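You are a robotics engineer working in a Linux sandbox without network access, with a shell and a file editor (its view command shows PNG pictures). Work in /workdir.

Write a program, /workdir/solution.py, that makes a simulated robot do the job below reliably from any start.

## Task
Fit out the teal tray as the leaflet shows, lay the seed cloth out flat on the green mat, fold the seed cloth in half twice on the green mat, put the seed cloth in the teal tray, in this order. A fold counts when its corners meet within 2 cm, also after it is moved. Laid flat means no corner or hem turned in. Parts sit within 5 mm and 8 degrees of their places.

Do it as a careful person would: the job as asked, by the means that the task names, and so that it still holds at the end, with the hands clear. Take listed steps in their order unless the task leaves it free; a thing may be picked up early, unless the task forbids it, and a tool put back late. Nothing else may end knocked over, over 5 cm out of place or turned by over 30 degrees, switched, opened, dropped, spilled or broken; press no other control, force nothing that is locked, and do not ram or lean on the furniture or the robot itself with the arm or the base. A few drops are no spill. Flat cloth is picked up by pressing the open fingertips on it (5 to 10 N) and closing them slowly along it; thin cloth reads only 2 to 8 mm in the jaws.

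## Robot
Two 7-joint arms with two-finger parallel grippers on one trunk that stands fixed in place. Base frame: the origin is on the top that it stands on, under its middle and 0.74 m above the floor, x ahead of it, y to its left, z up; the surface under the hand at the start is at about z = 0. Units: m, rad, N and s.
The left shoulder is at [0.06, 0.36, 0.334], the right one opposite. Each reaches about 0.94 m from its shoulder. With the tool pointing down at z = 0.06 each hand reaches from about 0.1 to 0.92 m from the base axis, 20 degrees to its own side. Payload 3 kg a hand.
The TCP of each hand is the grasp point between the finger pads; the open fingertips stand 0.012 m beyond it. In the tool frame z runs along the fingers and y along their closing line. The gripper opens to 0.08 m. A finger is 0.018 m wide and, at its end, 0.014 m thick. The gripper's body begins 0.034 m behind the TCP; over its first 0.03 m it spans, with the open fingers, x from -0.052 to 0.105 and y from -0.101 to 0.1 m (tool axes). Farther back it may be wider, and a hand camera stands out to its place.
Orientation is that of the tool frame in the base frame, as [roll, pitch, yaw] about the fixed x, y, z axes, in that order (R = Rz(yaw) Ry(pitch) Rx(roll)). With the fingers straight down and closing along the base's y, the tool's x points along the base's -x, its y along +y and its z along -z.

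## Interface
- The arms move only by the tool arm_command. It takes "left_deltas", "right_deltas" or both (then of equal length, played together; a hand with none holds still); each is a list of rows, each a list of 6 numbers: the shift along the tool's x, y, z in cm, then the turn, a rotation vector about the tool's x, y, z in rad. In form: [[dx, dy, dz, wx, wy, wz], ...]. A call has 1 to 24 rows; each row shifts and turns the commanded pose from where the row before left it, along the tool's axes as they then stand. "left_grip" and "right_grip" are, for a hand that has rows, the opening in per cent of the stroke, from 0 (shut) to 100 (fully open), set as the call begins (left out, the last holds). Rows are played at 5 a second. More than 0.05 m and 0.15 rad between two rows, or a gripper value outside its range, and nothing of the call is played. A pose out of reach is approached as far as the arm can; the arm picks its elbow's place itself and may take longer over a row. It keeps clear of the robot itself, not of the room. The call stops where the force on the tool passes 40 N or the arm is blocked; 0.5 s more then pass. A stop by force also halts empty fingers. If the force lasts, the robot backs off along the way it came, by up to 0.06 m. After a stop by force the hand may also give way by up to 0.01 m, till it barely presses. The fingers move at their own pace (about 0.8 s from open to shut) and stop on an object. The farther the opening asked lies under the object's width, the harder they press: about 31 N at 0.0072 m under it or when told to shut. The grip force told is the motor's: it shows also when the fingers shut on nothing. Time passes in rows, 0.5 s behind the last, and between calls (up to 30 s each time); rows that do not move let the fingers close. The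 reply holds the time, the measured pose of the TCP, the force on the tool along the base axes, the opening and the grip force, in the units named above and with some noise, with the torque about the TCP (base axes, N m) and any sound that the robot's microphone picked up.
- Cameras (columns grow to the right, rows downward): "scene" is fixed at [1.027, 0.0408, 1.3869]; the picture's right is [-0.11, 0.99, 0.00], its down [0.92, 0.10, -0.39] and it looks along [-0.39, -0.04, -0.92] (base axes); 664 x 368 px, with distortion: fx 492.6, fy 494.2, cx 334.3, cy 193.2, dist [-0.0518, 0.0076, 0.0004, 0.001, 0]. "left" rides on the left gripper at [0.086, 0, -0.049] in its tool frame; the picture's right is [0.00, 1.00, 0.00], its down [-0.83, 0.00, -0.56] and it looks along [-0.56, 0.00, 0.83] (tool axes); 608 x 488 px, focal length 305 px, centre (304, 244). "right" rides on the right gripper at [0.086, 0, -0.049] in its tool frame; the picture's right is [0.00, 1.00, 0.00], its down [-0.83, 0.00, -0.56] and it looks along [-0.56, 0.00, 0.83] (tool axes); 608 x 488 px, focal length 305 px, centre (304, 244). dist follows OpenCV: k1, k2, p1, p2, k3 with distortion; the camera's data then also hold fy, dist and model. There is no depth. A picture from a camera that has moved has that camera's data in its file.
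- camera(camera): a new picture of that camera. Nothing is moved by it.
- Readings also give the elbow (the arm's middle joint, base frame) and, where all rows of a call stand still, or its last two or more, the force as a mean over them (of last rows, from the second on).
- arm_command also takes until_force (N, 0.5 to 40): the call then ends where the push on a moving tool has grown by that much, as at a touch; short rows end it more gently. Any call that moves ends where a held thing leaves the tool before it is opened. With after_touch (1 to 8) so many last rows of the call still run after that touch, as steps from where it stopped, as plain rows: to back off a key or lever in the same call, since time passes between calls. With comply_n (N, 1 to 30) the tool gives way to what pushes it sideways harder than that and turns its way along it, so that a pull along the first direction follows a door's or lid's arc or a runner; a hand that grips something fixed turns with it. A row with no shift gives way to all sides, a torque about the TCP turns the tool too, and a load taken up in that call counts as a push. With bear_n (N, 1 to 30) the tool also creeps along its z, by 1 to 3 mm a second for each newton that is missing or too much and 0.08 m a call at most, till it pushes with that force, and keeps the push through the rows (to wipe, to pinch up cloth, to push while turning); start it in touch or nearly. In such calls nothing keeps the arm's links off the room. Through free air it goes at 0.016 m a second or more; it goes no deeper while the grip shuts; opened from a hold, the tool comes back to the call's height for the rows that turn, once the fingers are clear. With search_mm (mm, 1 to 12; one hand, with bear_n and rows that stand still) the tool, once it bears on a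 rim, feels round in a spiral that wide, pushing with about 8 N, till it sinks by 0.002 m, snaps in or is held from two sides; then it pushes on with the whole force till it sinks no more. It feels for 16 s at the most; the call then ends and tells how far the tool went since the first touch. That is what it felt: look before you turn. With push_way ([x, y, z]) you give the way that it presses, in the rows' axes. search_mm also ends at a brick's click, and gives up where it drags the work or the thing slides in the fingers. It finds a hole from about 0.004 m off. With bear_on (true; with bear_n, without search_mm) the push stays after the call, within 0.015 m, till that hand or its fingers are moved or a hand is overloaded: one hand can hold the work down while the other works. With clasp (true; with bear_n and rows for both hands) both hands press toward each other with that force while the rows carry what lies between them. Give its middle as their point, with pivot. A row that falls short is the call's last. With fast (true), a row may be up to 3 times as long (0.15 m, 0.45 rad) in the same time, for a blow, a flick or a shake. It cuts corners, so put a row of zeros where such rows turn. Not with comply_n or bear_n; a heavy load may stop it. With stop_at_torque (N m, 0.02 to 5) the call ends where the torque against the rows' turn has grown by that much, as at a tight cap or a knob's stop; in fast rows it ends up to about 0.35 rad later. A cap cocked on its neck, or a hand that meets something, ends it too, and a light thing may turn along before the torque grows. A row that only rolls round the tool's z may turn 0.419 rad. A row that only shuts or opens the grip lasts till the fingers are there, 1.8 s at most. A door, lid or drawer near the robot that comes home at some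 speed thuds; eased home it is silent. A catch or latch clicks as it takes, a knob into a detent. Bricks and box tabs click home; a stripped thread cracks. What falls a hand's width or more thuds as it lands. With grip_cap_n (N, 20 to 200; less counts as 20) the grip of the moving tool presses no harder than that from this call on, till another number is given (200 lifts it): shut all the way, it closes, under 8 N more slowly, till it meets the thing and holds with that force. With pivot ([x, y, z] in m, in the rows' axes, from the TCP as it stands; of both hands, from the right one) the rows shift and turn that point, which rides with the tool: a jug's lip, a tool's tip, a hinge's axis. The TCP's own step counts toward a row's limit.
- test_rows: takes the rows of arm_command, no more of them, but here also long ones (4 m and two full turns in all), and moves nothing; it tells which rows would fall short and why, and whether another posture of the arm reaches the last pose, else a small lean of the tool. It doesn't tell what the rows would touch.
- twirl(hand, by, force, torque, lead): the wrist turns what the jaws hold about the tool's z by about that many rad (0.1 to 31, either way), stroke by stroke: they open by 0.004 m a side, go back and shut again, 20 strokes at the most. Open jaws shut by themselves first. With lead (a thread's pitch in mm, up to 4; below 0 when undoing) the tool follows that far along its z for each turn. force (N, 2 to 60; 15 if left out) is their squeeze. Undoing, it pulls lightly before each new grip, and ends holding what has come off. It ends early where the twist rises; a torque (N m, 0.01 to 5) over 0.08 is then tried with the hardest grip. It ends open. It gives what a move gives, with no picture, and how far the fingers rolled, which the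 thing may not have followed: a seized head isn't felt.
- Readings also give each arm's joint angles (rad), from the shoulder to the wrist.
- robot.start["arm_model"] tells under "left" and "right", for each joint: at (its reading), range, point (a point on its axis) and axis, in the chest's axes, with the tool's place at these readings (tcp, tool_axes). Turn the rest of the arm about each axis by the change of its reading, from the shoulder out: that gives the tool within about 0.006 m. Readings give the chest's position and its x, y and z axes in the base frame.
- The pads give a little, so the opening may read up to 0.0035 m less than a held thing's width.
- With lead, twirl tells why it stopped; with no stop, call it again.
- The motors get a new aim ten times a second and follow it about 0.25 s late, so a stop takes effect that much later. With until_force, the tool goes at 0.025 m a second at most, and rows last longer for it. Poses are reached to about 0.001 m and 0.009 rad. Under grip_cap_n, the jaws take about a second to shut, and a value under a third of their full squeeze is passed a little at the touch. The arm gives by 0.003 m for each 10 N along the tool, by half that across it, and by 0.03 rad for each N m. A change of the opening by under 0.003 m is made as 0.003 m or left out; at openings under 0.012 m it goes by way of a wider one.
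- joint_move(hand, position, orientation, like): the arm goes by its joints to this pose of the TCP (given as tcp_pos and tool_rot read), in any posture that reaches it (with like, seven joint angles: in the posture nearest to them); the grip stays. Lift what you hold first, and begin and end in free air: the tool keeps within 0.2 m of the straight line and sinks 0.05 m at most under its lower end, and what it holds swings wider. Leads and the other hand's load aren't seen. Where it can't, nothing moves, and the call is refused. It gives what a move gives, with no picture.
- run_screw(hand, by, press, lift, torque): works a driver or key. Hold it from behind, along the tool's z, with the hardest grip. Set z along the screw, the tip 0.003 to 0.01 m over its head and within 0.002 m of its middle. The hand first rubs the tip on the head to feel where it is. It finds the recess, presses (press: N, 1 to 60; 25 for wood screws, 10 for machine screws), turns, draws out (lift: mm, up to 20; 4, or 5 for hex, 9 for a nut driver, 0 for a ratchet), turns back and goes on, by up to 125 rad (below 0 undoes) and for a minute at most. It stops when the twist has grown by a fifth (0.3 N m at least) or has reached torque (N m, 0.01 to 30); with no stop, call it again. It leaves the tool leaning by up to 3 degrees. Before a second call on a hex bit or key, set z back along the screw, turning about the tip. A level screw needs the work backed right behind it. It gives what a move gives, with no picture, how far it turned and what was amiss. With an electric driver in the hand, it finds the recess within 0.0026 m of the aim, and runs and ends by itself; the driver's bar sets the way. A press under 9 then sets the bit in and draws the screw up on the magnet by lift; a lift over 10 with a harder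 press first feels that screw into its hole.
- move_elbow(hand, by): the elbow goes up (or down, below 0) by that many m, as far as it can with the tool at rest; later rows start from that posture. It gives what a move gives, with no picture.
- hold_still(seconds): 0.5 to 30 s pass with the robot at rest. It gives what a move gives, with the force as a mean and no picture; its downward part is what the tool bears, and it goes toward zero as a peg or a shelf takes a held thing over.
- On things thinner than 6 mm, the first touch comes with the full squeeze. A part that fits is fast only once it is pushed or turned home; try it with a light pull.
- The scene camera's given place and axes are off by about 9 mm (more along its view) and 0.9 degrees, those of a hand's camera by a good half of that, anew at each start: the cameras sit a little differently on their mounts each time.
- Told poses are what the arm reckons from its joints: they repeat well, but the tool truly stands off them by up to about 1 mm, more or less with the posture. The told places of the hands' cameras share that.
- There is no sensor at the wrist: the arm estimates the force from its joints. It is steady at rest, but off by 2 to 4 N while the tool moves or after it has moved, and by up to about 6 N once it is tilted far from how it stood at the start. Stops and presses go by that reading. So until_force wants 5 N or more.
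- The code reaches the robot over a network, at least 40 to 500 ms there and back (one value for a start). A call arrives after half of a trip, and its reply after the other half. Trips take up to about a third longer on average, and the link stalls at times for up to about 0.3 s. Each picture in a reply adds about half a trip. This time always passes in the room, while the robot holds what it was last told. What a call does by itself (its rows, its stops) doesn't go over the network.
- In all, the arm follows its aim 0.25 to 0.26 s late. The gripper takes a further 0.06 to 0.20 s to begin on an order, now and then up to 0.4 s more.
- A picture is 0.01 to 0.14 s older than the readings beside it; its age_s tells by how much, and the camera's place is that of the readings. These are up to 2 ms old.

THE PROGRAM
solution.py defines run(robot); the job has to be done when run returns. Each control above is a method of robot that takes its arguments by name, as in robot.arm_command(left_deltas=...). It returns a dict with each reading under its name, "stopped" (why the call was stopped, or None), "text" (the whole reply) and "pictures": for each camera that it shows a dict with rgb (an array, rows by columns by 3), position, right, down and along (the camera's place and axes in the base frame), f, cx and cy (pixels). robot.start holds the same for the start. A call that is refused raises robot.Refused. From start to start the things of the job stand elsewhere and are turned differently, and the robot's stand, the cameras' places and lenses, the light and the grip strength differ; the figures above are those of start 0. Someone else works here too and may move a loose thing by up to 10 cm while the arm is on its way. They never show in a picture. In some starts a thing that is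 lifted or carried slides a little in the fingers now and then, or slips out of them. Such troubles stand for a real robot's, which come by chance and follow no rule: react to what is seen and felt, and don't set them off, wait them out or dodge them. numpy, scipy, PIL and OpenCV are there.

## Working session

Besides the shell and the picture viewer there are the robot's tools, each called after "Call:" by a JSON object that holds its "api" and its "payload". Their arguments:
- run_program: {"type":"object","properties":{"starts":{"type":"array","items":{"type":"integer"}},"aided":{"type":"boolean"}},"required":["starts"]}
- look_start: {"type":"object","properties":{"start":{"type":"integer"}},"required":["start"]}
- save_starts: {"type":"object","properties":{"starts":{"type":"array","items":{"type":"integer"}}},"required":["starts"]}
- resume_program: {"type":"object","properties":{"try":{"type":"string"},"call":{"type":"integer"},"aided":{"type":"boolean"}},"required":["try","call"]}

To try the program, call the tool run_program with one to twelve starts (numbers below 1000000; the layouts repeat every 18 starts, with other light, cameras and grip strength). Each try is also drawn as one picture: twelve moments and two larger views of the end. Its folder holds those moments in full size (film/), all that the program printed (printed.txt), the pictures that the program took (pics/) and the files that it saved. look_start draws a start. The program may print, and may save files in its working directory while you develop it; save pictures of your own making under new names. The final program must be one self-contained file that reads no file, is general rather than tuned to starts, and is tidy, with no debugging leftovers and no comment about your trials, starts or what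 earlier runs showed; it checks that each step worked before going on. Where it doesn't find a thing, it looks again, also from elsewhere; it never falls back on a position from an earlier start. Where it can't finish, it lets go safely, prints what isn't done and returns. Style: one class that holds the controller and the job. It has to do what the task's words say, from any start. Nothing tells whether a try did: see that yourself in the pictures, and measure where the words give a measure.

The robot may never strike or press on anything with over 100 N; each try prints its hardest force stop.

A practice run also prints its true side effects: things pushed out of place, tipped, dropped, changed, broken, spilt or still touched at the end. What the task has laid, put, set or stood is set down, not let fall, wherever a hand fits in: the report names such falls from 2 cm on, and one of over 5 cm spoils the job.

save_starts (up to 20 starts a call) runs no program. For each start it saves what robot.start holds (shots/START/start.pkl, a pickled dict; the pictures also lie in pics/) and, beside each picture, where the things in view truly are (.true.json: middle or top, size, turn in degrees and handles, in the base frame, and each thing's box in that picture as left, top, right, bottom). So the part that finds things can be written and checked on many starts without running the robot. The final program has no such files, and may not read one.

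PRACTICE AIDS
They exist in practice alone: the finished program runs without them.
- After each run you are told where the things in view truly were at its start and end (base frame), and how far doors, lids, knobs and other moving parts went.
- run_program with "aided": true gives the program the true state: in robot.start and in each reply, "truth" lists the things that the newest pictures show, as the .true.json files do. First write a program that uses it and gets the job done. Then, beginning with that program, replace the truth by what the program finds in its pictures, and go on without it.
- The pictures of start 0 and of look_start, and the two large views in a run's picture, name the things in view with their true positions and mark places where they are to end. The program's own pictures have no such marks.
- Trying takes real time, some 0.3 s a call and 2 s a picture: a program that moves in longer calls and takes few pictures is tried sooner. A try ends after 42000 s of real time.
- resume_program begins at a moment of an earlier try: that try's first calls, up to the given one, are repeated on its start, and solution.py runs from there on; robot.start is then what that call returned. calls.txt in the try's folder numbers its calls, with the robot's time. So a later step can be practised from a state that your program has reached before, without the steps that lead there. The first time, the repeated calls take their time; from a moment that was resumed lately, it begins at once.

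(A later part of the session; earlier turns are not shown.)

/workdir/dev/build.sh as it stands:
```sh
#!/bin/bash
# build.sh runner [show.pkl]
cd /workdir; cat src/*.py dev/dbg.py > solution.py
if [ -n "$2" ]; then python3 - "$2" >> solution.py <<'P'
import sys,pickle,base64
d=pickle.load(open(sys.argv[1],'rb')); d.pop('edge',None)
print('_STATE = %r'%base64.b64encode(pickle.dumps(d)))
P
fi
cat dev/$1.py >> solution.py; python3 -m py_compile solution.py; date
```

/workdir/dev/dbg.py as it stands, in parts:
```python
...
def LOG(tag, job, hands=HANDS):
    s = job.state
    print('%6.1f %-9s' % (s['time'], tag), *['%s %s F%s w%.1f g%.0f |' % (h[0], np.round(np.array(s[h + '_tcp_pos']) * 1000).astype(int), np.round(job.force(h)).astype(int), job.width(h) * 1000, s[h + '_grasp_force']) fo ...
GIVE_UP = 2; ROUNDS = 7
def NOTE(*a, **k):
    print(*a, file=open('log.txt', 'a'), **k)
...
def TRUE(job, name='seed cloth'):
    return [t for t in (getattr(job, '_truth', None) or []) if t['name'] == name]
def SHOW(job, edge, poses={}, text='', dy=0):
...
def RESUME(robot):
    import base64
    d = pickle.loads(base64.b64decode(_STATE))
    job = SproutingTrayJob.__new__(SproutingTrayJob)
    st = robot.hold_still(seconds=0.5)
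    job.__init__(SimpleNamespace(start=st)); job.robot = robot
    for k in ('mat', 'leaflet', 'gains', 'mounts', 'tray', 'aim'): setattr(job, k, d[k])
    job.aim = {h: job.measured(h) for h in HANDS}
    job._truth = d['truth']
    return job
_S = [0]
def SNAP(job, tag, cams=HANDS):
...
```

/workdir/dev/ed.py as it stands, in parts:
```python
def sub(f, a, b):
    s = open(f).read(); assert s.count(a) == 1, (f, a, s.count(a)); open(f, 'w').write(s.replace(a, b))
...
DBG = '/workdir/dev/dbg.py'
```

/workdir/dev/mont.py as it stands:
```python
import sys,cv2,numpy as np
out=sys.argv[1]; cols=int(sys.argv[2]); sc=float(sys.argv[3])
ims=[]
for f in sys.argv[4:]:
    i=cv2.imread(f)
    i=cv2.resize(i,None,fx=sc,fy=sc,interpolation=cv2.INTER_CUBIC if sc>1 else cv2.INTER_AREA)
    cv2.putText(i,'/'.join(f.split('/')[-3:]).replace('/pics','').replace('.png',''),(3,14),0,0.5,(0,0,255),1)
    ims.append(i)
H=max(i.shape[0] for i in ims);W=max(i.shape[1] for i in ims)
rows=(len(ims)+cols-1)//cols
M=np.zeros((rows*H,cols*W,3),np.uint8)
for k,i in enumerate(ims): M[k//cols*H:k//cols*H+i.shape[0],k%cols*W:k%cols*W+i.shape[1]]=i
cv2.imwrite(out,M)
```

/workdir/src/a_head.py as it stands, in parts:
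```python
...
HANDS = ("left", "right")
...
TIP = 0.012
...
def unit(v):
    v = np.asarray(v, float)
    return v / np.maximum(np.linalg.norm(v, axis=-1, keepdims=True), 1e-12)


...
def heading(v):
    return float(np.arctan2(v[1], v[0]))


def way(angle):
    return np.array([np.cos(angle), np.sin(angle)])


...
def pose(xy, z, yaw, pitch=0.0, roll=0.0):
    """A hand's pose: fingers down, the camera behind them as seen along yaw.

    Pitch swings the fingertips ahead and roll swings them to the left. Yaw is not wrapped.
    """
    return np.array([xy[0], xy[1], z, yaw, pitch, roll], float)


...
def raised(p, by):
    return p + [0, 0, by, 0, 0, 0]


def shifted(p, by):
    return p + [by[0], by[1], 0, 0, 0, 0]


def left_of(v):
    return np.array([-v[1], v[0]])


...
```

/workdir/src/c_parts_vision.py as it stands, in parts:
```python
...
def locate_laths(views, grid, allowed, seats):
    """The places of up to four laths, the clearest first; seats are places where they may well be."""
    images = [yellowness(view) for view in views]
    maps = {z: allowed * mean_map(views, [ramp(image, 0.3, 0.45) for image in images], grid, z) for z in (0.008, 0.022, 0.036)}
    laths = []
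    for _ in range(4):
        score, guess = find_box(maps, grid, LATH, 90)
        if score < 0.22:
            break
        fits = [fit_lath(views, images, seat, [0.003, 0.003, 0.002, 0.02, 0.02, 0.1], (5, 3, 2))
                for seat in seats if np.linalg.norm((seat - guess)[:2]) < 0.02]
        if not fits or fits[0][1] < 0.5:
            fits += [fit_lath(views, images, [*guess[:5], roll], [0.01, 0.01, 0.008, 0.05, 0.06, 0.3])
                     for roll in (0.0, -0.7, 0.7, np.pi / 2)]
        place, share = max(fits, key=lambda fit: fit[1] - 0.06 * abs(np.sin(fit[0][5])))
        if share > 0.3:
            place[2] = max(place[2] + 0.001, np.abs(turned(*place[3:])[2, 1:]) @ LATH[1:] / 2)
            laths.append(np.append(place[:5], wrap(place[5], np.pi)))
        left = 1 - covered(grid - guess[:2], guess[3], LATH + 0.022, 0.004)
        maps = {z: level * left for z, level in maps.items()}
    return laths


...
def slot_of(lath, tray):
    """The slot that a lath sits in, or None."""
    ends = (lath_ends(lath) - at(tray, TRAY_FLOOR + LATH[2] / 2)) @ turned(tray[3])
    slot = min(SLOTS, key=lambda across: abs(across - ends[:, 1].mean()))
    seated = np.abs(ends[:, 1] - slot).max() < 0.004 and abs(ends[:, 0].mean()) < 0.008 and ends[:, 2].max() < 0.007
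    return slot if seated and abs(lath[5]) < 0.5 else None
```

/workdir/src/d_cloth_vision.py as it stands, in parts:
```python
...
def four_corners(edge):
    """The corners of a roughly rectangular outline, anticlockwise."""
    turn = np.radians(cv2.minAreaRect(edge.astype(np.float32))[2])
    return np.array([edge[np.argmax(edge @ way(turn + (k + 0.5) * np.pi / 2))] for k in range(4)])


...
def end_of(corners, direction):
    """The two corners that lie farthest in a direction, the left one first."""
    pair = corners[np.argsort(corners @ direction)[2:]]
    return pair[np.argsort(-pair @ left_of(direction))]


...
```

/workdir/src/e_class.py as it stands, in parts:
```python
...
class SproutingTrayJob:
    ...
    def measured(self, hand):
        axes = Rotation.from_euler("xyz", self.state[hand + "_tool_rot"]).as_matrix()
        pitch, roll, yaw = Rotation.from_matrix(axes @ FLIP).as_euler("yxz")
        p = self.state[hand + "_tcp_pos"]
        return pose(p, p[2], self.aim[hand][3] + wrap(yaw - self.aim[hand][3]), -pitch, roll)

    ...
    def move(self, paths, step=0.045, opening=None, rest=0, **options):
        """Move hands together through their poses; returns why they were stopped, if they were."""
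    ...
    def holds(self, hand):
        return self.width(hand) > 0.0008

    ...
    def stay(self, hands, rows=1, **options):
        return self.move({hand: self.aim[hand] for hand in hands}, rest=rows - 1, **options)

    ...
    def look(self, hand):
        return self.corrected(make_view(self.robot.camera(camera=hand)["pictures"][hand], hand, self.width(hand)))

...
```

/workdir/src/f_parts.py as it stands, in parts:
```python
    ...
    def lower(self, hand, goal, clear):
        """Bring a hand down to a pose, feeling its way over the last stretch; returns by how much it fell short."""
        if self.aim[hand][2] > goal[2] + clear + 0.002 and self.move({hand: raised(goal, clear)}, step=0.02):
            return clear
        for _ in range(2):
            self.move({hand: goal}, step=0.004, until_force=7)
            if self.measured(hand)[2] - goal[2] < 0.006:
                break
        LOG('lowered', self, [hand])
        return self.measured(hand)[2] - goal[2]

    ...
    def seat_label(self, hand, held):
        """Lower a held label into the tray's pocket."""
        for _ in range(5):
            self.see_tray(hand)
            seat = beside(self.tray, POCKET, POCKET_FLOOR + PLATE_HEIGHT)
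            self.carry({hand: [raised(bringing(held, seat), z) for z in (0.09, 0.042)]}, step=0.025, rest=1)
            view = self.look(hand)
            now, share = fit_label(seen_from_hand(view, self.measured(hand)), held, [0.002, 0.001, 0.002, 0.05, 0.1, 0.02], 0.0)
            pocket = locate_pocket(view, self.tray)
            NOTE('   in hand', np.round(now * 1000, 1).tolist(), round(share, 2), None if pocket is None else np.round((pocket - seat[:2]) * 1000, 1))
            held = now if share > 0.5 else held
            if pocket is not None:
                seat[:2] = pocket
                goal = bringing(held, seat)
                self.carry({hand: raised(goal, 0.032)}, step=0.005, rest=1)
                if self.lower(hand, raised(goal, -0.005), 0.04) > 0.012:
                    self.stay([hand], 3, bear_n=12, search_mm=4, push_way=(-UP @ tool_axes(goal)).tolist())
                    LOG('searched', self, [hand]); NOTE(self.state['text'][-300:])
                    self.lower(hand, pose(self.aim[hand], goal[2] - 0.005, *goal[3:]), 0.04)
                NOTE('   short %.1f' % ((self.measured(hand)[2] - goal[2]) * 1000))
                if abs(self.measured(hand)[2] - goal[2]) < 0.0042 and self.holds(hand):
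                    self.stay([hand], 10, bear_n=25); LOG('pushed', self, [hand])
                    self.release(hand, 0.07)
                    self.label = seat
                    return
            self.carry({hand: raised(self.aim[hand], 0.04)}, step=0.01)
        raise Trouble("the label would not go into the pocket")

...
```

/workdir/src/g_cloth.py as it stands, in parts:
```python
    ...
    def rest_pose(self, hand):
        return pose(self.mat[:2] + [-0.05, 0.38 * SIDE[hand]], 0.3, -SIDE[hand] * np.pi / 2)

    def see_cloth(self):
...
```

```bash
cd /workdir && for s in 5 6 10 17 2 8; do echo == $s; sed -n '/LATHS DONE/,$p' runs/034_start$s/log.txt | cut -c1-260; done
```

```text
== 5
LATHS DONE
   label by right -0.2
   label [ 355.7 -365.2   74.  -112.1    0.    -0. ] 1.0 [([0.357, -0.366, 0.049], 84.0, 2)]
   label [ 356.1 -365.3   74.  -110.1   -0.    -0. ] 1.0 [([0.357, -0.366, 0.049], 84.0, 2)]
 386.5 lowered   r [ 357 -366   78] F[-1 -1  3] w79.6 g0 |  rt378
 388.2 shut      r [ 356 -366   78] F[-1 -1  3] w56.0 g41 |  rt380
   tray [514.5 225.5] -6.9 ([0.515, 0.225, 0.016], 83.0)
   in hand [0.2, 0.5, -4.0, -2.3, -218.2, 12.4] 0.91 [0.8 0.2]
 401.7 lowered   r [394 239  82] F[0 0 3] w56.0 g41 | stopped in row 10 (right hand): the force on the tool changed by as much as was asked; the commanded pose now  rt401
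   short 0.6
 404.2 pushed    r [394 240  82] F[-1 -4 23] w56.0 g41 |  rt405
 407.0 SHORT right [ 0.407  0.239  0.142 -0.123 -0.213 -0.002] off 12 [0.83 0.73 0.22 1.53 0.05 0.99 1.1 ] [0.2301, -0.1481, 0.5159] 
   label [ 394.8  240.3   78.  -126.     0.     0. ] 0.83 [([0.395, 0.24, 0.053], 83.0, 0)]
{'name': 'white seed label', 'centre': [0.395, 0.24, 0.053], 'size': [0.056, 0.002, 0.082], 'yaw': 83.0, 'tilt': 0, 'foot_top_z': [0.012, 0.094]}
== 6
LATHS DONE
   label by left 0.0
   label [ 389.7 -280.    74.    59.7   -0.     0. ] 1.0 [([0.39, -0.279, 0.049], 94.0, 2)]
   label [ 389.3 -279.9   74.    58.4   -0.    -0. ] 1.0 [([0.39, -0.279, 0.049], 94.0, 2)]
 320.8 lowered   l [ 389 -281   78] F[ 0 -2  2] w79.9 g0 |  rt315
 322.4 shut      l [ 389 -281   78] F[ 0 -2  2] w56.0 g21 |  rt317
   tray [549.2 332.3] -0.5 ([0.548, 0.333, 0.016], 90.0)
   in hand [1.7, -0.2, -5.0, -1.3, -19.7, 6.6] 0.97 [ 0.5 -0.5]
 336.0 lowered   l [427 332  82] F[ 1 -2  2] w56.0 g21 | stopped in row 10 (left hand): the force on the tool changed by as much as was asked; the commanded pose now l rt337
   short -0.8
 338.6 pushed    l [429 332  80] F[-2  0 24] w56.0 g21 |  rt341
   label [430.1 332.2  78.   -9.6   0.   -0. ] 0.79 [([0.427, 0.333, 0.053], 90.0, 2)]
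 349.1 SHORT left [ 0.601  0.313  0.243 -2.9   -0.1    0.   ] off 9 [ 0.59  0.08 -0.49  2.28  0.01  0.71 -2.82] [0.1632, 0.3379, 0.6432] 
{'name': 'white seed label', 'centre': [0.427, 0.333, 0.053], 'size': [0.056, 0.002, 0.082], 'yaw': 90.0, 'tilt': 2, 'foot_top_z': [0.012, 0.094]}
== 10
LATHS DONE
   label by left -0.1
   label [ 3.900e+02 -2.296e+02  7.400e+01  2.000e-01 -0.000e+00  0.000e+00] 1.0 [([0.391, -0.23, 0.049], 90.0, 2)]
   label [ 389.7 -229.7   74.    -1.3   -0.    -0. ] 1.0 [([0.391, -0.23, 0.049], 90.0, 2)]
 369.7 lowered   l [ 392 -230   79] F[ 0 -2  2] w80.1 g0 |  rt355
 371.5 shut      l [ 392 -230   79] F[-1 -2  1] w56.1 g28 |  rt357
   tray [539.4 382.5] -0.4 ([0.54, 0.382, 0.016], 90.0)
   in hand [-0.7, 0.4, -6.7, -9.0, -124.1, 0.3] 0.79 [ 0.2 -1.3]
 386.6 lowered   l [420 381  83] F[ 0 -2  2] w56.1 g28 | stopped in row 10 (left hand): the force on the tool changed by as much as was asked; the commanded pose now l rt379
   short -1.5
 389.4 pushed    l [421 381  83] F[-4 -2 24] w56.1 g28 |  rt384
   label [420.3 381.5  78.  -46.7   0.   -0. ] 0.62 [([0.419, 0.381, 0.053], 90.0, 3)]
{'name': 'white seed label', 'centre': [0.419, 0.381, 0.053], 'size': [0.056, 0.002, 0.082], 'yaw': 90.0, 'tilt': 3, 'foot_top_z': [0.012, 0.094]}
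== 17
LATHS DONE
   label by left -0.1
   label [ 365.3 -255.1   74.    91.5    0.     0. ] 0.88 [([0.366, -0.255, 0.049], 95.0, 2)]
   label [ 365.5 -255.1   74.    92.6    0.     0. ] 0.94 [([0.366, -0.255, 0.049], 95.0, 2)]
 309.2 lowered   l [ 367 -256   78] F[ 4 -2  0] w80.1 g0 |  rt304
 311.1 shut      l [ 367 -256   78] F[ 4 -2  1] w56.1 g26 |  rt306
   tray [528.3 369. ] -3.5 ([0.529, 0.369, 0.016], 86.0)
   in hand [-0.8, 0.4, -3.5, -11.9, -108.6, 4.4] 0.95 [ 0.5 -0.8]
 326.5 lowered   l [409 375  82] F[4 0 1] w56.1 g26 | stopped in row 7 (left hand): the force on the tool changed by as much as was asked; the commanded pose now li rt328
   short 0.4
 329.2 pushed    l [410 375  81] F[ 4  1 23] w56.1 g26 |  rt332
 332.2 SHORT left [ 0.416  0.375  0.141 -0.05  -0.099  0.   ] off 9 [ 0.34 -0.12 -0.4   2.8  -0.1   0.57 -0.02] [0.106, 0.3779, 0.657] 
   label [408.4 375.2  78.  -59.    0.   -0. ] 0.69 [([0.408, 0.375, 0.053], 87.0, 2)]
{'name': 'white seed label', 'centre': [0.408, 0.375, 0.053], 'size': [0.056, 0.002, 0.082], 'yaw': 87.0, 'tilt': 2, 'foot_top_z': [0.012, 0.094]}
== 2
LATHS DONE
   label by left -0.1
   label [ 391.3 -231.7   74.     8.9    0.    -0. ] 0.71 [([0.392, -0.231, 0.049], 90.0, 0)]
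   label [ 391.4 -231.5   74.     6.4    0.    -0. ] 0.71 [([0.392, -0.231, 0.049], 90.0, 0)]
 357.1 lowered   l [ 393 -232   81] F[0 0 1] w79.5 g0 |  rt336
 358.8 shut      l [ 393 -232   81] F[0 0 1] w56.0 g34 |  rt338
   tray [542.1 380.8] -1.7 ([0.542, 0.38, 0.016], 88.0)
   in hand [0.3, 0.6, -7.0, -5.6, -93.9, 3.0] 0.95 [ 0.2 -1. ]
 374.5 lowered   l [420 383  85] F[ 2 -1  0] w56.0 g34 | stopped in row 10 (left hand): the force on the tool changed by as much as was asked; the commanded pose now l rt360
   short -0.0
 377.3 pushed    l [422 383  84] F[-1 -1 23] w56.0 g33 |  rt364
 380.9 SHORT left [ 0.428  0.383  0.145 -0.022 -0.096 -0.006] off 9 [ 0.3  -0.1  -0.37  2.77 -0.08  0.57 -0.03] [0.1109, 0.376, 0.6561] 
   label [422.3 383.1  78.  -28.6   0.    0. ] 0.71 [([0.422, 0.383, 0.053], 88.0, 2)]
{'name': 'white seed label', 'centre': [0.422, 0.383, 0.053], 'size': [0.056, 0.002, 0.082], 'yaw': 88.0, 'tilt': 2, 'foot_top_z': [0.012, 0.094]}
== 8
LATHS DONE
   label by left 0.0
   label [ 373.7 -299.4   74.    65.9   -0.     0. ] 1.0 [([0.374, -0.3, 0.049], 94.0, 2)]
   label [ 373.3 -299.1   74.    61.2   -0.     0. ] 1.0 [([0.374, -0.3, 0.049], 94.0, 2)]
 380.7 lowered   l [ 374 -299   78] F[ 0 -1  3] w80.0 g0 |  rt365
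 382.5 shut      l [ 374 -299   79] F[0 0 4] w56.1 g27 |  rt367
   tray [536.2 332.8] -5.9 ([0.537, 0.331, 0.016], 84.0)
   in hand [-0.6, 0.2, -3.1, 95.5, -10.7, 7.6] 0.76 [ 0.1 -1. ]
 397.9 lowered   l [416 344 103] F[0 0 0] w56.1 g27 | stopped in row 2 (left hand): the force on the tool changed by as much as was asked; the commanded pose now li rt389
 402.9 searched  l [415 344  82] F[-1  0  8] w56.1 g27 | stopped in row 3 (left hand): it sank and bears again, or is held from two sides; the commanded pose is now th rt397
967]
the left tool went since the first touch: [-0.0005, 0.0003, -0.0197]
chest position: [-0.0001, 0.0, 0.334]
chest axes: [[1.0, 0.0, 0.0], [0.0, 1.0, 0.0], [0.0, 0.0, 1.0]]
stopped in row 3 (left hand): it sank and bears again, or is held from two sides; the commanded pose is now the measured one
 405.3 lowered   l [415 344  83] F[-2  0  4] w56.1 g27 | stopped in row 2 (left hand): the force on the tool changed by as much as was asked; the commanded pose now li rt401
   short 1.8
 408.0 pushed    l [416 344  82] F[-7 -2 24] w56.1 g27 |  rt405
   label [ 415.6  345.2   78.  -146.4    0.     0. ] 0.98 [([0.416, 0.344, 0.053], 81.0, 1)]
{'name': 'white seed label', 'centre': [0.416, 0.344, 0.053], 'size': [0.056, 0.002, 0.082], 'yaw': 81.0, 'tilt': 1, 'foot_top_z': [0.012, 0.094]}
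```

```bash
cd /workdir && sed -n '/297.7 round/,$p' runs/034_start3/log.txt | grep -E 'lath|round' | cut -c1-150; sed -n '/267.7 round/,/387.7/p' runs/034_start1/log.txt | grep -E 'lath|round' | cut -c1-150
```

```text
 297.7 round board [ 0.525 -0.306  0.004 -0.178] rt290
     lath [578. 403.  10.] [-12.   1.  -7.] 0.078
     lath [563. 352.  10.] [-13.  -0.   6.] 0.026
     lath [ 551. -338.   20.] [-10.  -1.  31.] None
     lath [553. 302.  10.] [-13.  -0.  -3.] -0.026
 332.0 round board [ 0.525 -0.304  0.004 -0.185] rt321
     lath [577. 404.  10.] [-12.   1.  12.] 0.078
     lath [562. 352.  10.] [-13.  -1.   6.] 0.026
     lath [553. 302.  14.] [-13.   2.   2.] None
     lath [ 549. -289.   27.] [-10.   0. -47.] None
 376.2 round board [ 0.525 -0.305  0.004 -0.184] rt365
     lath [579. 403.  10.] [-12.   1.  -8.] 0.078
     lath [563. 352.  10.] [-13.  -1.   6.] 0.026
     lath [ 549. -292.   21.] [-10.  -0.  40.] None
     lath [552. 301.  10.] [-12.  -1.  -1.] -0.026
TROUBLE the laths are not all in their slots
 267.7 round board [ 0.531 -0.31   0.     0.003] rt260
     lath [ 560. -337.   21.] [  0.   0. -13.] None
     lath [551. 404.  13.] [ -5.  -0. -22.] 0.078
     lath [544. 353.   9.] [-5.  0.  0.] 0.026
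     lath [ 476. -436.    6.] [ 1. -0. -0.] None
 308.6 round board [ 0.529 -0.309  0.004  0.006] rt296
     lath [548. 405.   8.] [-5.  0.  4.] 0.078
     lath [ 560. -337.   20.] [-0.  0. -4.] None
     lath [546. 352.   9.] [-5.  2.  6.] 0.026
     lath [ 475. -437.   10.] [ 1. -1. 24.] None
 353.6 round board [ 0.529 -0.308  0.004  0.006] rt335
     lath [546. 405.  10.] [ -5.  -1. -24.] 0.078
     lath [ 472. -430.   16.] [  0.   0. -28.] None
     lath [544. 352.  10.] [-5.  0.  8.] 0.026
     lath [ 559. -279.   21.] [-4.  0. 87.] None
```

View /workdir/runs/034_start3/film.png

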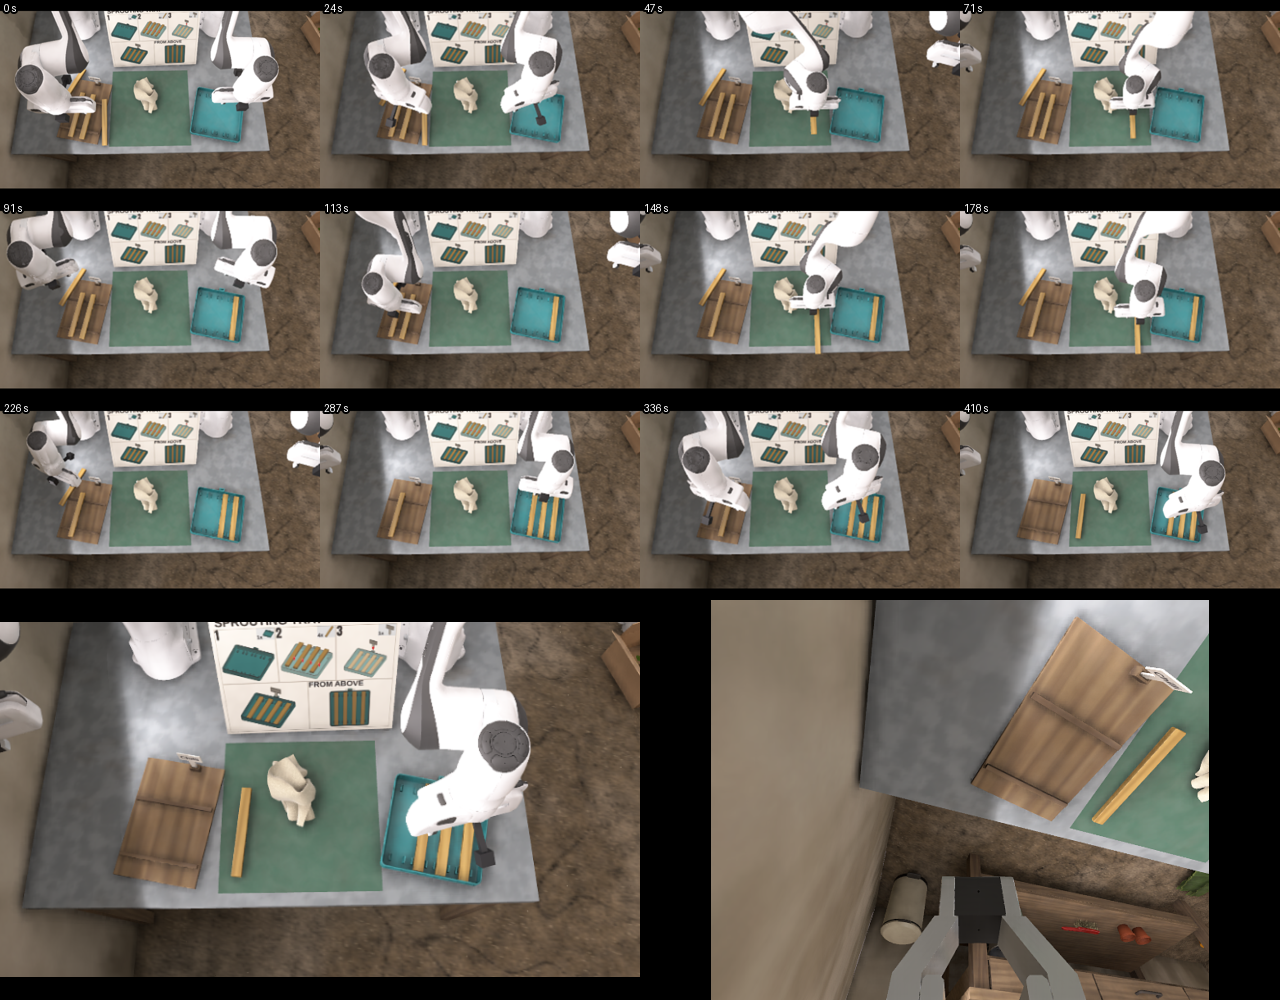

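```bash
cd /workdir && cat dev/ed.py && ls runs/028_start10 runs/026_start10 runs/015_start10 | head -60; tail -3 runs/028_start10/calls.txt; tail -12 runs/028_start10/log.txt | cut -c1-220; sed -n 1,60p dev/x7.py | tail -25
```

```text
def sub(f, a, b):
    s = open(f).read(); assert s.count(a) == 1, (f, a, s.count(a)); open(f, 'w').write(s.replace(a, b))
def between(f, a, b, new):
    s = open(f).read(); assert s.count(a) == 1, (f, a, s.count(a)); i = s.index(a); j = len(s) if b is None else s.index(b, i + 1)
    open(f, 'w').write(s[:i] + new + s[j:])
A, B, C, D, E, F, G = ['/workdir/src/' + n + '.py' for n in ('a_head', 'b_vision', 'c_parts_vision', 'd_cloth_vision', 'e_class', 'f_parts', 'g_cloth')]
DBG = '/workdir/dev/dbg.py'
runs/015_start10:
calls.txt
film.png
log.txt
printed.txt
show_01.pkl
show_01.png
show_02.pkl
show_02.png
show_03.pkl
show_03.png
show_04.pkl
show_04.png
show_05.pkl
show_05.png
show_06.pkl
show_06.png
show_07.pkl
show_07.png
show_08.pkl
show_08.png
show_09.pkl
show_09.png
snap_01.png
snap_02.png
snap_03.png
snap_04.png
snap_05.png
snap_06.png
snap_07.png
snap_08.png
snap_09.png
solution.py

runs/026_start10:
calls.txt
film.png
log.txt
printed.txt
show_01.pkl
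show_01.png
snap_01.png
snap_02.png
snap_03.png
snap_04.png
solution.py

runs/028_start10:
calls.txt
film.png
log.txt
printed.txt
show_01.pkl
show_01.png
snap_01.png
snap_02.png
snap_03.png
solution.py
139 226.2 s arm_command
140 226.5 s camera
141 226.9 s camera
   dist [18  9 10 12 21 11]
   low [[417, -19, 10], [431, -21, 4], [421, -19, 4], [417, -10, 9]] 0.055
   dist [15  7  9 10 18 11]
 218.3 laid      l [556 112  51] F[-2 -3  1] w3.3 g28 | r [557  -2  50] F[2 1 0] w3.7 g28 |  rt211
   snap 2 laid [[416, -19, 10], [431, -21, 4], [421, -19, 4], [417, -10, 9]] 0.23 0.055
   snap 3 open [[417, -20, 10], [432, -22, 4], [422, -20, 4], [417, -11, 9]] 0.26 0.037
   open [[417, -20, 10], [432, -22, 4], [422, -20, 4], [417, -11, 9]] 0.037
   dist [16  8  9 10 19 11]
   shape [147. 158. 141. 161.] blunt 131 dent 0 bulge 12
   corners [[418, -20, 10], [432, -22, 4], [422, -20, 4], [417, -11, 9]] 0.26 0.03
show 1  area 0.26 open 0.26
   dist [15  7  9 10 19 11]
    LOG('laid', job)
    job.look('left'); NOTE('   held', np.round(np.array(TRUE(job)[0]['own_corners']) * 1000).tolist())
    job.move({h: Q(h, 0.004, 0.015) for h in HANDS}, opening=0.018, rest=2); SNAP(job, 'open')
    job.move({h: Q(h, 0.04, 0.016) for h in HANDS}, step=0.012); SNAP(job, 'swept')
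    job.move({h: [raised(job.aim[h], 0.08), shifted(raised(job.aim[h], 0.15), SIDE[h] * (0.03 * a + [0, 0.1]))] for h in HANDS})
    return True

def run(robot):
    job = RESUME(robot)
    edge = job.see_cloth()
    if not halve(job, edge, way(0), 'left', job.mat[:2] + [0.03, 0], way(np.pi / 2), PITCH, OPEN): return
    edge = job.see_cloth(); SHOW(job, edge); spread_of(job)

    c = four_corners(edge); h = 'left'
    sp = end_of(c, way(np.pi / 2)); a = unit(sp[1] - sp[0]); inward = -left_of(a)
    g = hem_grip(sp.mean(0), inward, wrap(heading(a), np.pi) - np.pi)
    g.pose[2] += 0.004
    ok = job.pinch({h: g}); SNAP(job, 'spine', ['left', 'scene'])
    ahead = way(job.tray[2] + np.pi / 2); T = lambda s, z: pose(job.tray[:2] + s * ahead, TIP + z, job.tray[2] - np.pi)
    job.carry({h: [shifted(raised(job.aim[h], 0.04), 0.03 * ahead), T(-0.16, 0.075), T(-0.05, 0.075)]}, step=0.02); SNAP(job, 'over', ['left', 'scene'])
    job.carry({h: [T(0.01, 0.055), T(0.045, 0.016)]}, step=0.015); SNAP(job, 'in', ['left', 'scene'])
    job.move({h: T(0.054, 0.016)}, opening=0.018, rest=2)
    job.move({h: [T(0.085, 0.017), T(0.085, 0.1)]}, step=0.012)
    job.move({'left': camera_pose(job.tray[:2] + [0, 0.15], 0.35, -np.pi / 2)}, opening=STROKE)
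    job.look('left'); job._views = job._views[-1:] * 2; SHOW(job, None, {}, 'end', 0.25); spread_of(job)
```

```bash
cd /workdir && python3 - <<'P'
import sys; sys.path.insert(0,'dev')
from ed import *
sub(F, """        for _ in range(2):
            self.move({hand: goal}, step=0.004, until_force=7)
            if self.measured(hand)[2] - goal[2] < 0.006:
                break
""", """        for _ in range(4):
            before = self.measured(hand)[2]
            self.move({hand: goal}, step=0.004, until_force=7)
            if self.measured(hand)[2] - goal[2] < 0.006 or before - self.measured(hand)[2] < 0.003:
                break
""")
sub(F, """                    self.stay([hand], 10, bear_n=25); LOG('pushed', self, [hand])
""", "")
sub(F, "LOG('searched', self, [hand]); NOTE(self.state['text'][-300:])", "LOG('searched', self, [hand])")
sub(C, "ends[:, 2].max() < 0.007", "ends[:, 2].max() < 0.009")
sub(DBG, "GIVE_UP = 2; ROUNDS = 7", "GIVE_UP = 3; ROUNDS = 12")
sub(DBG, "    job.aim = {h: job.measured(h) for h in HANDS}\n    job._truth = d['truth']", "    job.aim = {h: job.measured(h) for h in HANDS}\n    job._truth = d['truth']\n    if job.tray is not None and len(job.tray) == 3: job.tray = pose(job.tray, 0.0155, job.tray[2])")
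P
cat > dev/z1.py <<'P'

def dist(job):
    c = np.array(TRUE(job)[0]['own_corners']); d = np.linalg.norm(c[:, None] - c, axis=-1)
    return np.round(d[np.triu_indices(4, 1)] * 1000).astype(int)
def C(job, tag):
    job.look('left'); c = np.array(TRUE(job)[0]['own_corners'])
    NOTE('  ', tag, np.round(c[0] * 1000).astype(int).tolist(), np.round((c[1:] - c[0]) * 1000).astype(int).tolist(), TRUE(job)[0]['top_z'], dist(job))

def slow_pinch(job, P, opening, force=8):
    hands = list(P)
    job.move({h: [raised(P[h], 0.12), raised(P[h], 0.025)] for h in hands}, opening=opening)
    job.move(P, step=0.013); job.stay(hands, 5, bear_n=force); LOG('pressed', job, hands)
    for k in range(1, 5): job.stay(hands, 1, opening=opening - 0.004 * k, bear_n=force)
    job.stay(hands, 3, opening=0.0, bear_n=force); LOG('pinch', job, hands)
    job.move({h: raised(job.aim[h], 0.012) for h in hands}, opening=0.0, rest=1); LOG('lifted', job, hands)
    return all(job.holds(h) for h in hands)

def run(robot):
    job = RESUME(robot)
    edge = job.see_cloth(); C(job, 'start')
    h = 'left'
    c = four_corners(edge); sp = end_of(c, way(0)); a = unit(sp[0] - sp[1]); inward = left_of(a)
    opening = 0.036
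    p = pose(sp.mean(0) + inward * (opening / 2 + 0.012), 0.026, heading(a) - np.pi)
    job.move({'right': job.rest_pose('right')})
    slow_pinch(job, {h: p}, opening, 10); SNAP(job, 'pinched', ['left', 'scene']); C(job, 'pinched')
    job.move({h: shifted(raised(job.aim[h], 0.05), 0.02 * inward)}, step=0.02); SNAP(job, 'half', ['left', 'scene']); C(job, 'half')
    job.move({h: shifted(raised(job.aim[h], 0.11), 0.09 * inward)}, step=0.02, rest=3); SNAP(job, 'hang', ['left', 'scene']); C(job, 'hang')
    Q = lambda s, z, r=0: pose(job.mat[:2] + [s + 0.05, 0], TIP + z, -np.pi / 2, 0, -r)
    job.move({h: [Q(-0.16, 0.16), Q(-0.145, 0.13), Q(-0.04, 0.04), Q(0, 0.01)]}, step=0.02); SNAP(job, 'laid', ['left', 'scene']); C(job, 'laid')
    job.stay([h], 2, opening=opening); C(job, 'open')
    job.move({h: raised(job.aim[h], 0.12)})
    edge = job.see_cloth(); SHOW(job, edge); C(job, 'end')
P
dev/build.sh z1 runs/028_start10/show_01.pkl
```

```text
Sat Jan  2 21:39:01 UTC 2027
```

Call:
{"api": "resume_program", "payload": {"try": "028_start10", "call": 141, "aided": true}}

```text
start 10: the program ran to its end; ended at 272 s after 37 calls; force stops 0; side effects: none; picture: runs/035_start10/film.png
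truly, at the start (base frame, m): teal tray middle [0.533, 0.38, 0.016], turned 90.0 degrees; bamboo lath middle [0.497, -0.38, 0.006], turned -90.0 degrees; bamboo lath middle [0.56, -0.287, 0.022], turned 90.0 degrees; bamboo lath middle [0.56, -0.233, 0.022], turned 90.0 degrees; bamboo lath middle [0.326, -0.303, 0.006], turned -13.0 degrees; white seed label middle [0.391, -0.23, 0.049], turned 90.0 degrees; seed cloth middle [0.478, 0.079, 0.027], its own corners [[0.579, 0.058, 0.011], [0.503, 0.089, 0.001], [0.398, 0.093, 0.001], [0.481, 0.034, 0.029]], 14% lying open; teal tray top [0.54, 0.38, 0.016], turned 90.0 degrees; parts board middle [0.53, -0.26, 0.014], turned 90.0 degrees
truly, at the end (base frame, m): teal tray middle [0.533, 0.38, 0.016], turned 90.0 degrees; bamboo lath middle [0.497, -0.38, 0.006], turned -90.0 degrees; bamboo lath middle [0.56, -0.287, 0.022], turned 90.0 degrees; bamboo lath middle [0.56, -0.233, 0.022], turned 90.0 degrees; bamboo lath middle [0.326, -0.303, 0.006], turned -13.0 degrees; white seed label middle [0.391, -0.23, 0.049], turned 90.0 degrees; seed cloth middle [0.48, 0.052, 0.013], its own corners [[0.445, -0.01, 0.022], [0.462, -0.024, 0.002], [0.413, -0.019, 0.001], [0.412, -0.017, 0.007]], 24% lying open; green mat top [0.51, 0.055, 0.0], turned 90.0 degrees; teal tray top [0.54, 0.38, 0.016], turned 90.0 degrees; parts board middle [0.53, -0.26, 0.014], turned 90.0 degrees; leaflet middle [0.183, 0.067, 0.133], turned 87.0 degrees
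```

```bash
cd /workdir; d=$(ls -d runs/* | tail -1); echo $d; cut -c1-220 $d/log.txt; python3 dev/mont.py v/a.png 2 0.75 $d/snap_*.png $d/show_*.png
```

```text
runs/035_start10
   start [418, -20, 10] [[14, -2, -6], [4, 0, -6], [-1, 9, -1]] 0.03 [15  7  9 10 19 11]
 238.5 pressed   l [545  49  19] F[-1 -1  4] w35.6 g0 |  rt596
 251.2 pinch     l [547  47  17] F[ 1 -1 10] w2.4 g6 |  rt638
 252.3 lifted    l [544  48  22] F[ 0 -1  0] w2.2 g4 |  rt642
   snap 1 pinched [[471, -55, 1], [420, -24, 5], [410, -22, 4], [407, -14, 9]] 0.27 0.028
   pinched [471, -55, 1] [[-51, 31, 4], [-61, 33, 3], [-64, 41, 8]] 0.028 [60 69 76 10 17 10]
   snap 2 half [[471, -54, 1], [420, -24, 5], [410, -22, 4], [407, -14, 9]] 0.24 0.075
   half [471, -54, 1] [[-51, 30, 4], [-61, 32, 3], [-64, 40, 8]] 0.075 [59 69 76 10 17 10]
   snap 3 hang [[428, -11, 58], [460, -24, 3], [413, -20, 1], [409, -15, 6]] 0.1 0.183
   hang [428, -12, 58] [[32, -12, -55], [-15, -8, -57], [-19, -3, -52]] 0.183 [65 59 55 47 52  8]
   snap 4 laid [[454, -8, 29], [462, -24, 2], [413, -19, 1], [412, -17, 7]] 0.25 0.051
   laid [454, -8, 29] [[8, -16, -27], [-41, -11, -28], [-42, -9, -22]] 0.051 [32 51 48 49 51  6]
   open [445, -9, 22] [[17, -15, -20], [-32, -10, -21], [-33, -8, -15]] 0.049 [30 40 37 49 51  6]
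   shape [113. 142. 151. 145.] blunt 163 dent 3 bulge 24
   corners [[445, -10, 22], [462, -24, 2], [413, -19, 1], [412, -17, 7]] 0.24 0.049
show 1  area 0.23 open 0.24
   end [445, -10, 22] [[17, -14, -20], [-32, -9, -21], [-33, -7, -15]] 0.049 [30 39 37 49 51  6]
```

View /workdir/v/a.png

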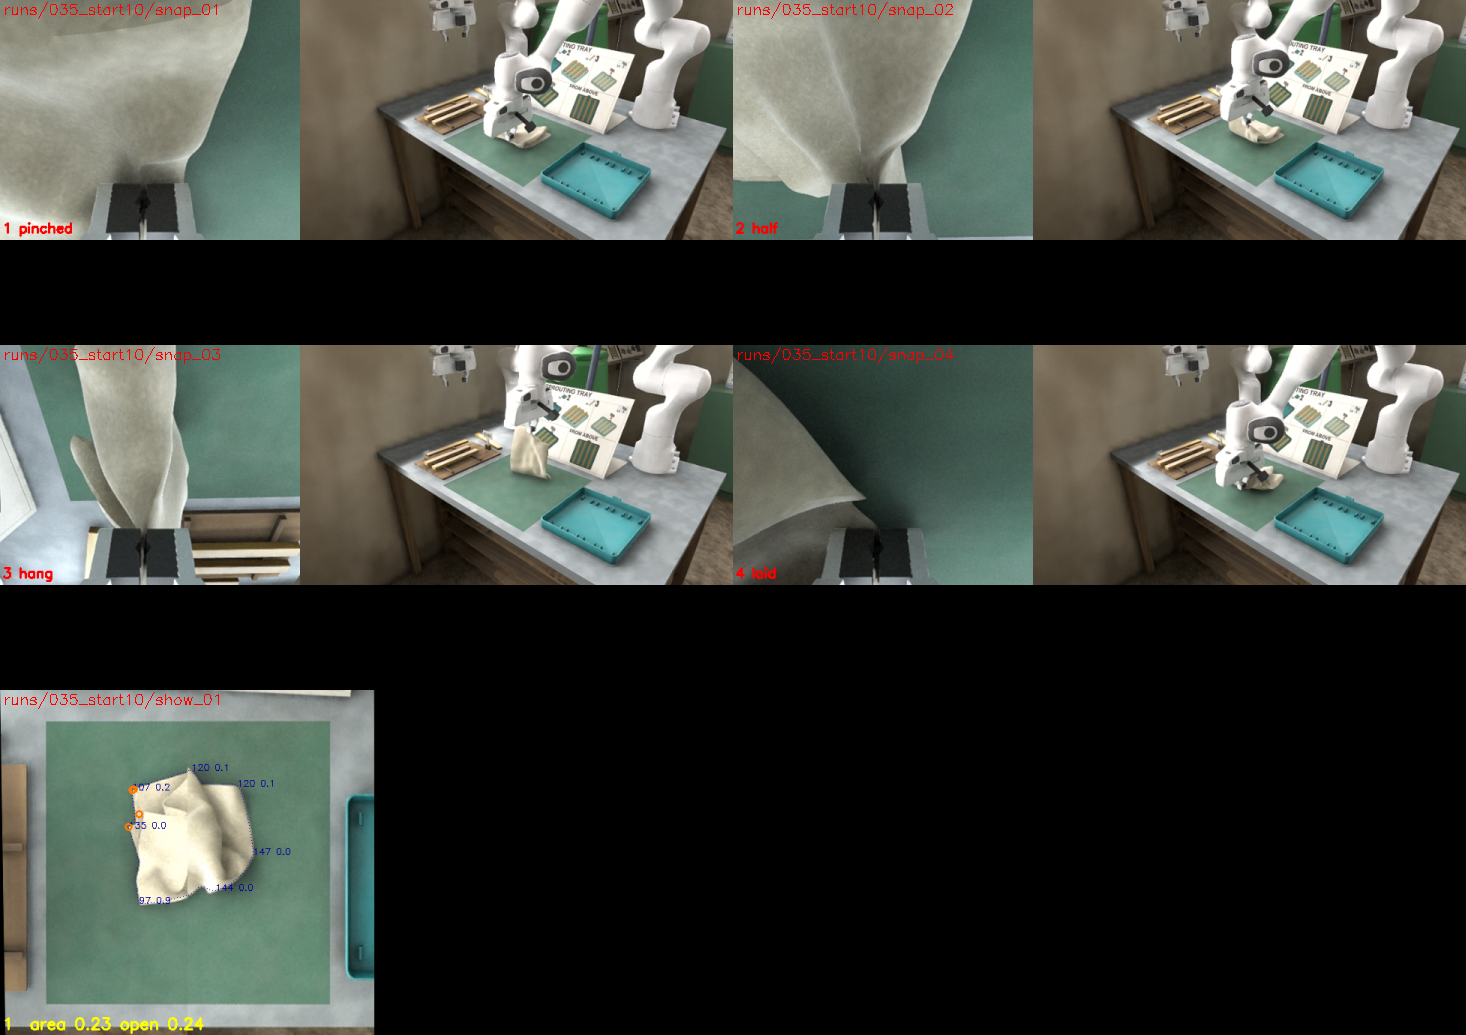

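```bash
cd /workdir && sed -n '1,/^def run/p' dev/z1.py | head -n -1 > dev/zlib.py && cat dev/zlib.py > dev/z2.py && cat >> dev/z2.py <<'P'
def run(robot):
    job = RESUME(robot)
    edge = job.see_cloth(); C(job, 'start')
    h = 'left'
    c = four_corners(edge); apex = c[np.argmax(c @ [1, 1])]; inward = unit(c.mean(0) - apex)
    opening = 0.076; D = 0.022
    p = pose(apex + inward * D, 0.022, heading(inward))
    job.move({'right': job.rest_pose('right')})
    job.move({h: [raised(p, 0.12), raised(p, 0.025)]}, opening=opening)
    job.move({h: p}, step=0.013); job.stay([h], 5, bear_n=5); LOG('pressed', job, [h]); SNAP(job, 'pressed', ['left', 'scene'])
    job.stay([h], 3, opening=0.0, bear_n=5); LOG('pinch', job, [h])
    job.move({h: raised(job.aim[h], 0.012)}, opening=0.0, rest=1); LOG('lifted', job, [h])
    SNAP(job, 'pinched', ['left', 'scene']); C(job, 'pinched')
    job.move({h: shifted(raised(job.aim[h], 0.06), 0.02 * inward)}, step=0.02); SNAP(job, 'half', ['left', 'scene']); C(job, 'half')
    job.move({h: shifted(raised(job.aim[h], 0.15), 0.14 * inward)}, step=0.02, rest=3); SNAP(job, 'hang', ['left', 'scene']); C(job, 'hang')
    Q = lambda s, z: pose(job.mat[:2] - (s + 0.09) * inward, TIP + z, p[3])
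    job.move({h: [Q(-0.22, 0.22), Q(-0.2, 0.18), Q(-0.04, 0.04), Q(0, 0.004)]}, step=0.02); SNAP(job, 'laid', ['left', 'scene']); C(job, 'laid')
    job.stay([h], 2, opening=opening); C(job, 'open')
    job.move({h: raised(job.aim[h], 0.12)})
    edge = job.see_cloth(); SHOW(job, edge); C(job, 'end')
P
dev/build.sh z2 runs/028_start10/show_01.pkl; cat > dev/see.sh <<'P'
#!/bin/bash
cd /workdir; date; d=$(ls -d runs/* | tail -1); echo $d; grep -v -E '^   (snap|corners)' $d/log.txt | cut -c1-200; python3 dev/mont.py v/a.png ${1:-3} ${2:-0.55} $d/snap_*.png; python3 dev/mont.py v/b.png 3 0.8 $d/show_*.png
python3 - <<'Q'
import cv2,numpy as np
a=cv2.imread('/workdir/v/a.png');b=cv2.imread('/workdir/v/b.png')
w=max(a.shape[1],b.shape[1]); P=lambda i:np.pad(i,((0,0),(0,w-i.shape[1]),(0,0)))
cv2.imwrite('/workdir/v/a.png',np.vstack([P(a),P(b)]))
Q
P
chmod +x dev/see.sh
```

```text
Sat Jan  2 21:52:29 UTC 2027
```

Call:
{"api": "resume_program", "payload": {"try": "028_start10", "call": 141, "aided": true}}

```text
start 10: the program ran to its end; ended at 267 s after 35 calls; force stops 0; side effects: none; picture: runs/036_start10/film.png
truly, at the start (base frame, m): teal tray middle [0.533, 0.38, 0.016], turned 90.0 degrees; bamboo lath middle [0.497, -0.38, 0.006], turned -90.0 degrees; bamboo lath middle [0.56, -0.287, 0.022], turned 90.0 degrees; bamboo lath middle [0.56, -0.233, 0.022], turned 90.0 degrees; bamboo lath middle [0.326, -0.303, 0.006], turned -13.0 degrees; white seed label middle [0.391, -0.23, 0.049], turned 90.0 degrees; seed cloth middle [0.478, 0.079, 0.027], its own corners [[0.579, 0.058, 0.011], [0.503, 0.089, 0.001], [0.398, 0.093, 0.001], [0.481, 0.034, 0.029]], 14% lying open; teal tray top [0.54, 0.38, 0.016], turned 90.0 degrees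; parts board middle [0.53, -0.26, 0.014], turned 90.0 degrees
truly, at the end (base frame, m): teal tray middle [0.533, 0.38, 0.016], turned 90.0 degrees; bamboo lath middle [0.497, -0.38, 0.006], turned -90.0 degrees; bamboo lath middle [0.56, -0.287, 0.022], turned 90.0 degrees; bamboo lath middle [0.56, -0.233, 0.022], turned 90.0 degrees; bamboo lath middle [0.326, -0.303, 0.006], turned -13.0 degrees; white seed label middle [0.391, -0.23, 0.049], turned 90.0 degrees; seed cloth middle [0.533, 0.061, 0.012], its own corners [[0.446, -0.003, 0.004], [0.516, -0.041, 0.007], [0.478, -0.027, 0.002], [0.446, 0.009, 0.002]], 25% lying open; green mat top [0.51, 0.055, 0.0], turned 90.0 degrees; teal tray top [0.54, 0.38, 0.016], turned 90.0 degrees; parts board middle [0.53, -0.26, 0.014], turned 90.0 degrees; leaflet middle [0.183, 0.067, 0.133], turned 87.0 degrees
```

```bash
cd /workdir && dev/see.sh
```

```text
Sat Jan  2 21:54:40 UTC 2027
runs/036_start10
   start [418, -20, 10] [[14, -2, -6], [4, 0, -6], [-1, 9, -1]] 0.03 [15  7  9 10 19 11]
 238.9 pressed   l [558 104  18] F[-1 -1  2] w75.9 g0 |  rt15
 243.3 pinch     l [558 104  16] F[-1 -2  5] w4.4 g28 |  rt32
 244.5 lifted    l [558 104  27] F[-1 -1 -1] w4.4 g28 |  rt36
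   pinched [422, -5, 11] [[15, -9, -3], [5, -6, -4], [0, 6, -1]] 0.054 [18  9  6 10 21 13]
   half [427, 2, 4] [[11, -10, 1], [3, -6, 0], [0, 5, -1]] 0.098 [15  7  5  9 19 11]
   hang [373, -46, 105] [[74, -30, -28], [50, -23, -30], [-6, 2, -6]] 0.247 [85 63  9 25 89 66]
   laid [447, -1, 2] [[73, -38, 3], [33, -26, -1], [0, 11, 0]] 0.039 [82 42 11 42 88 50]
   open [446, -2, 4] [[70, -38, 3], [32, -25, -2], [0, 11, -2]] 0.038 [80 41 11 40 86 48]
   shape [155. 134. 177. 101.] blunt 123 dent 10 bulge 44
show 1  area 0.25 open 0.25
   end [446, -3, 4] [[70, -38, 3], [32, -24, -2], [0, 12, -2]] 0.041 [80 40 12 41 86 48]
```

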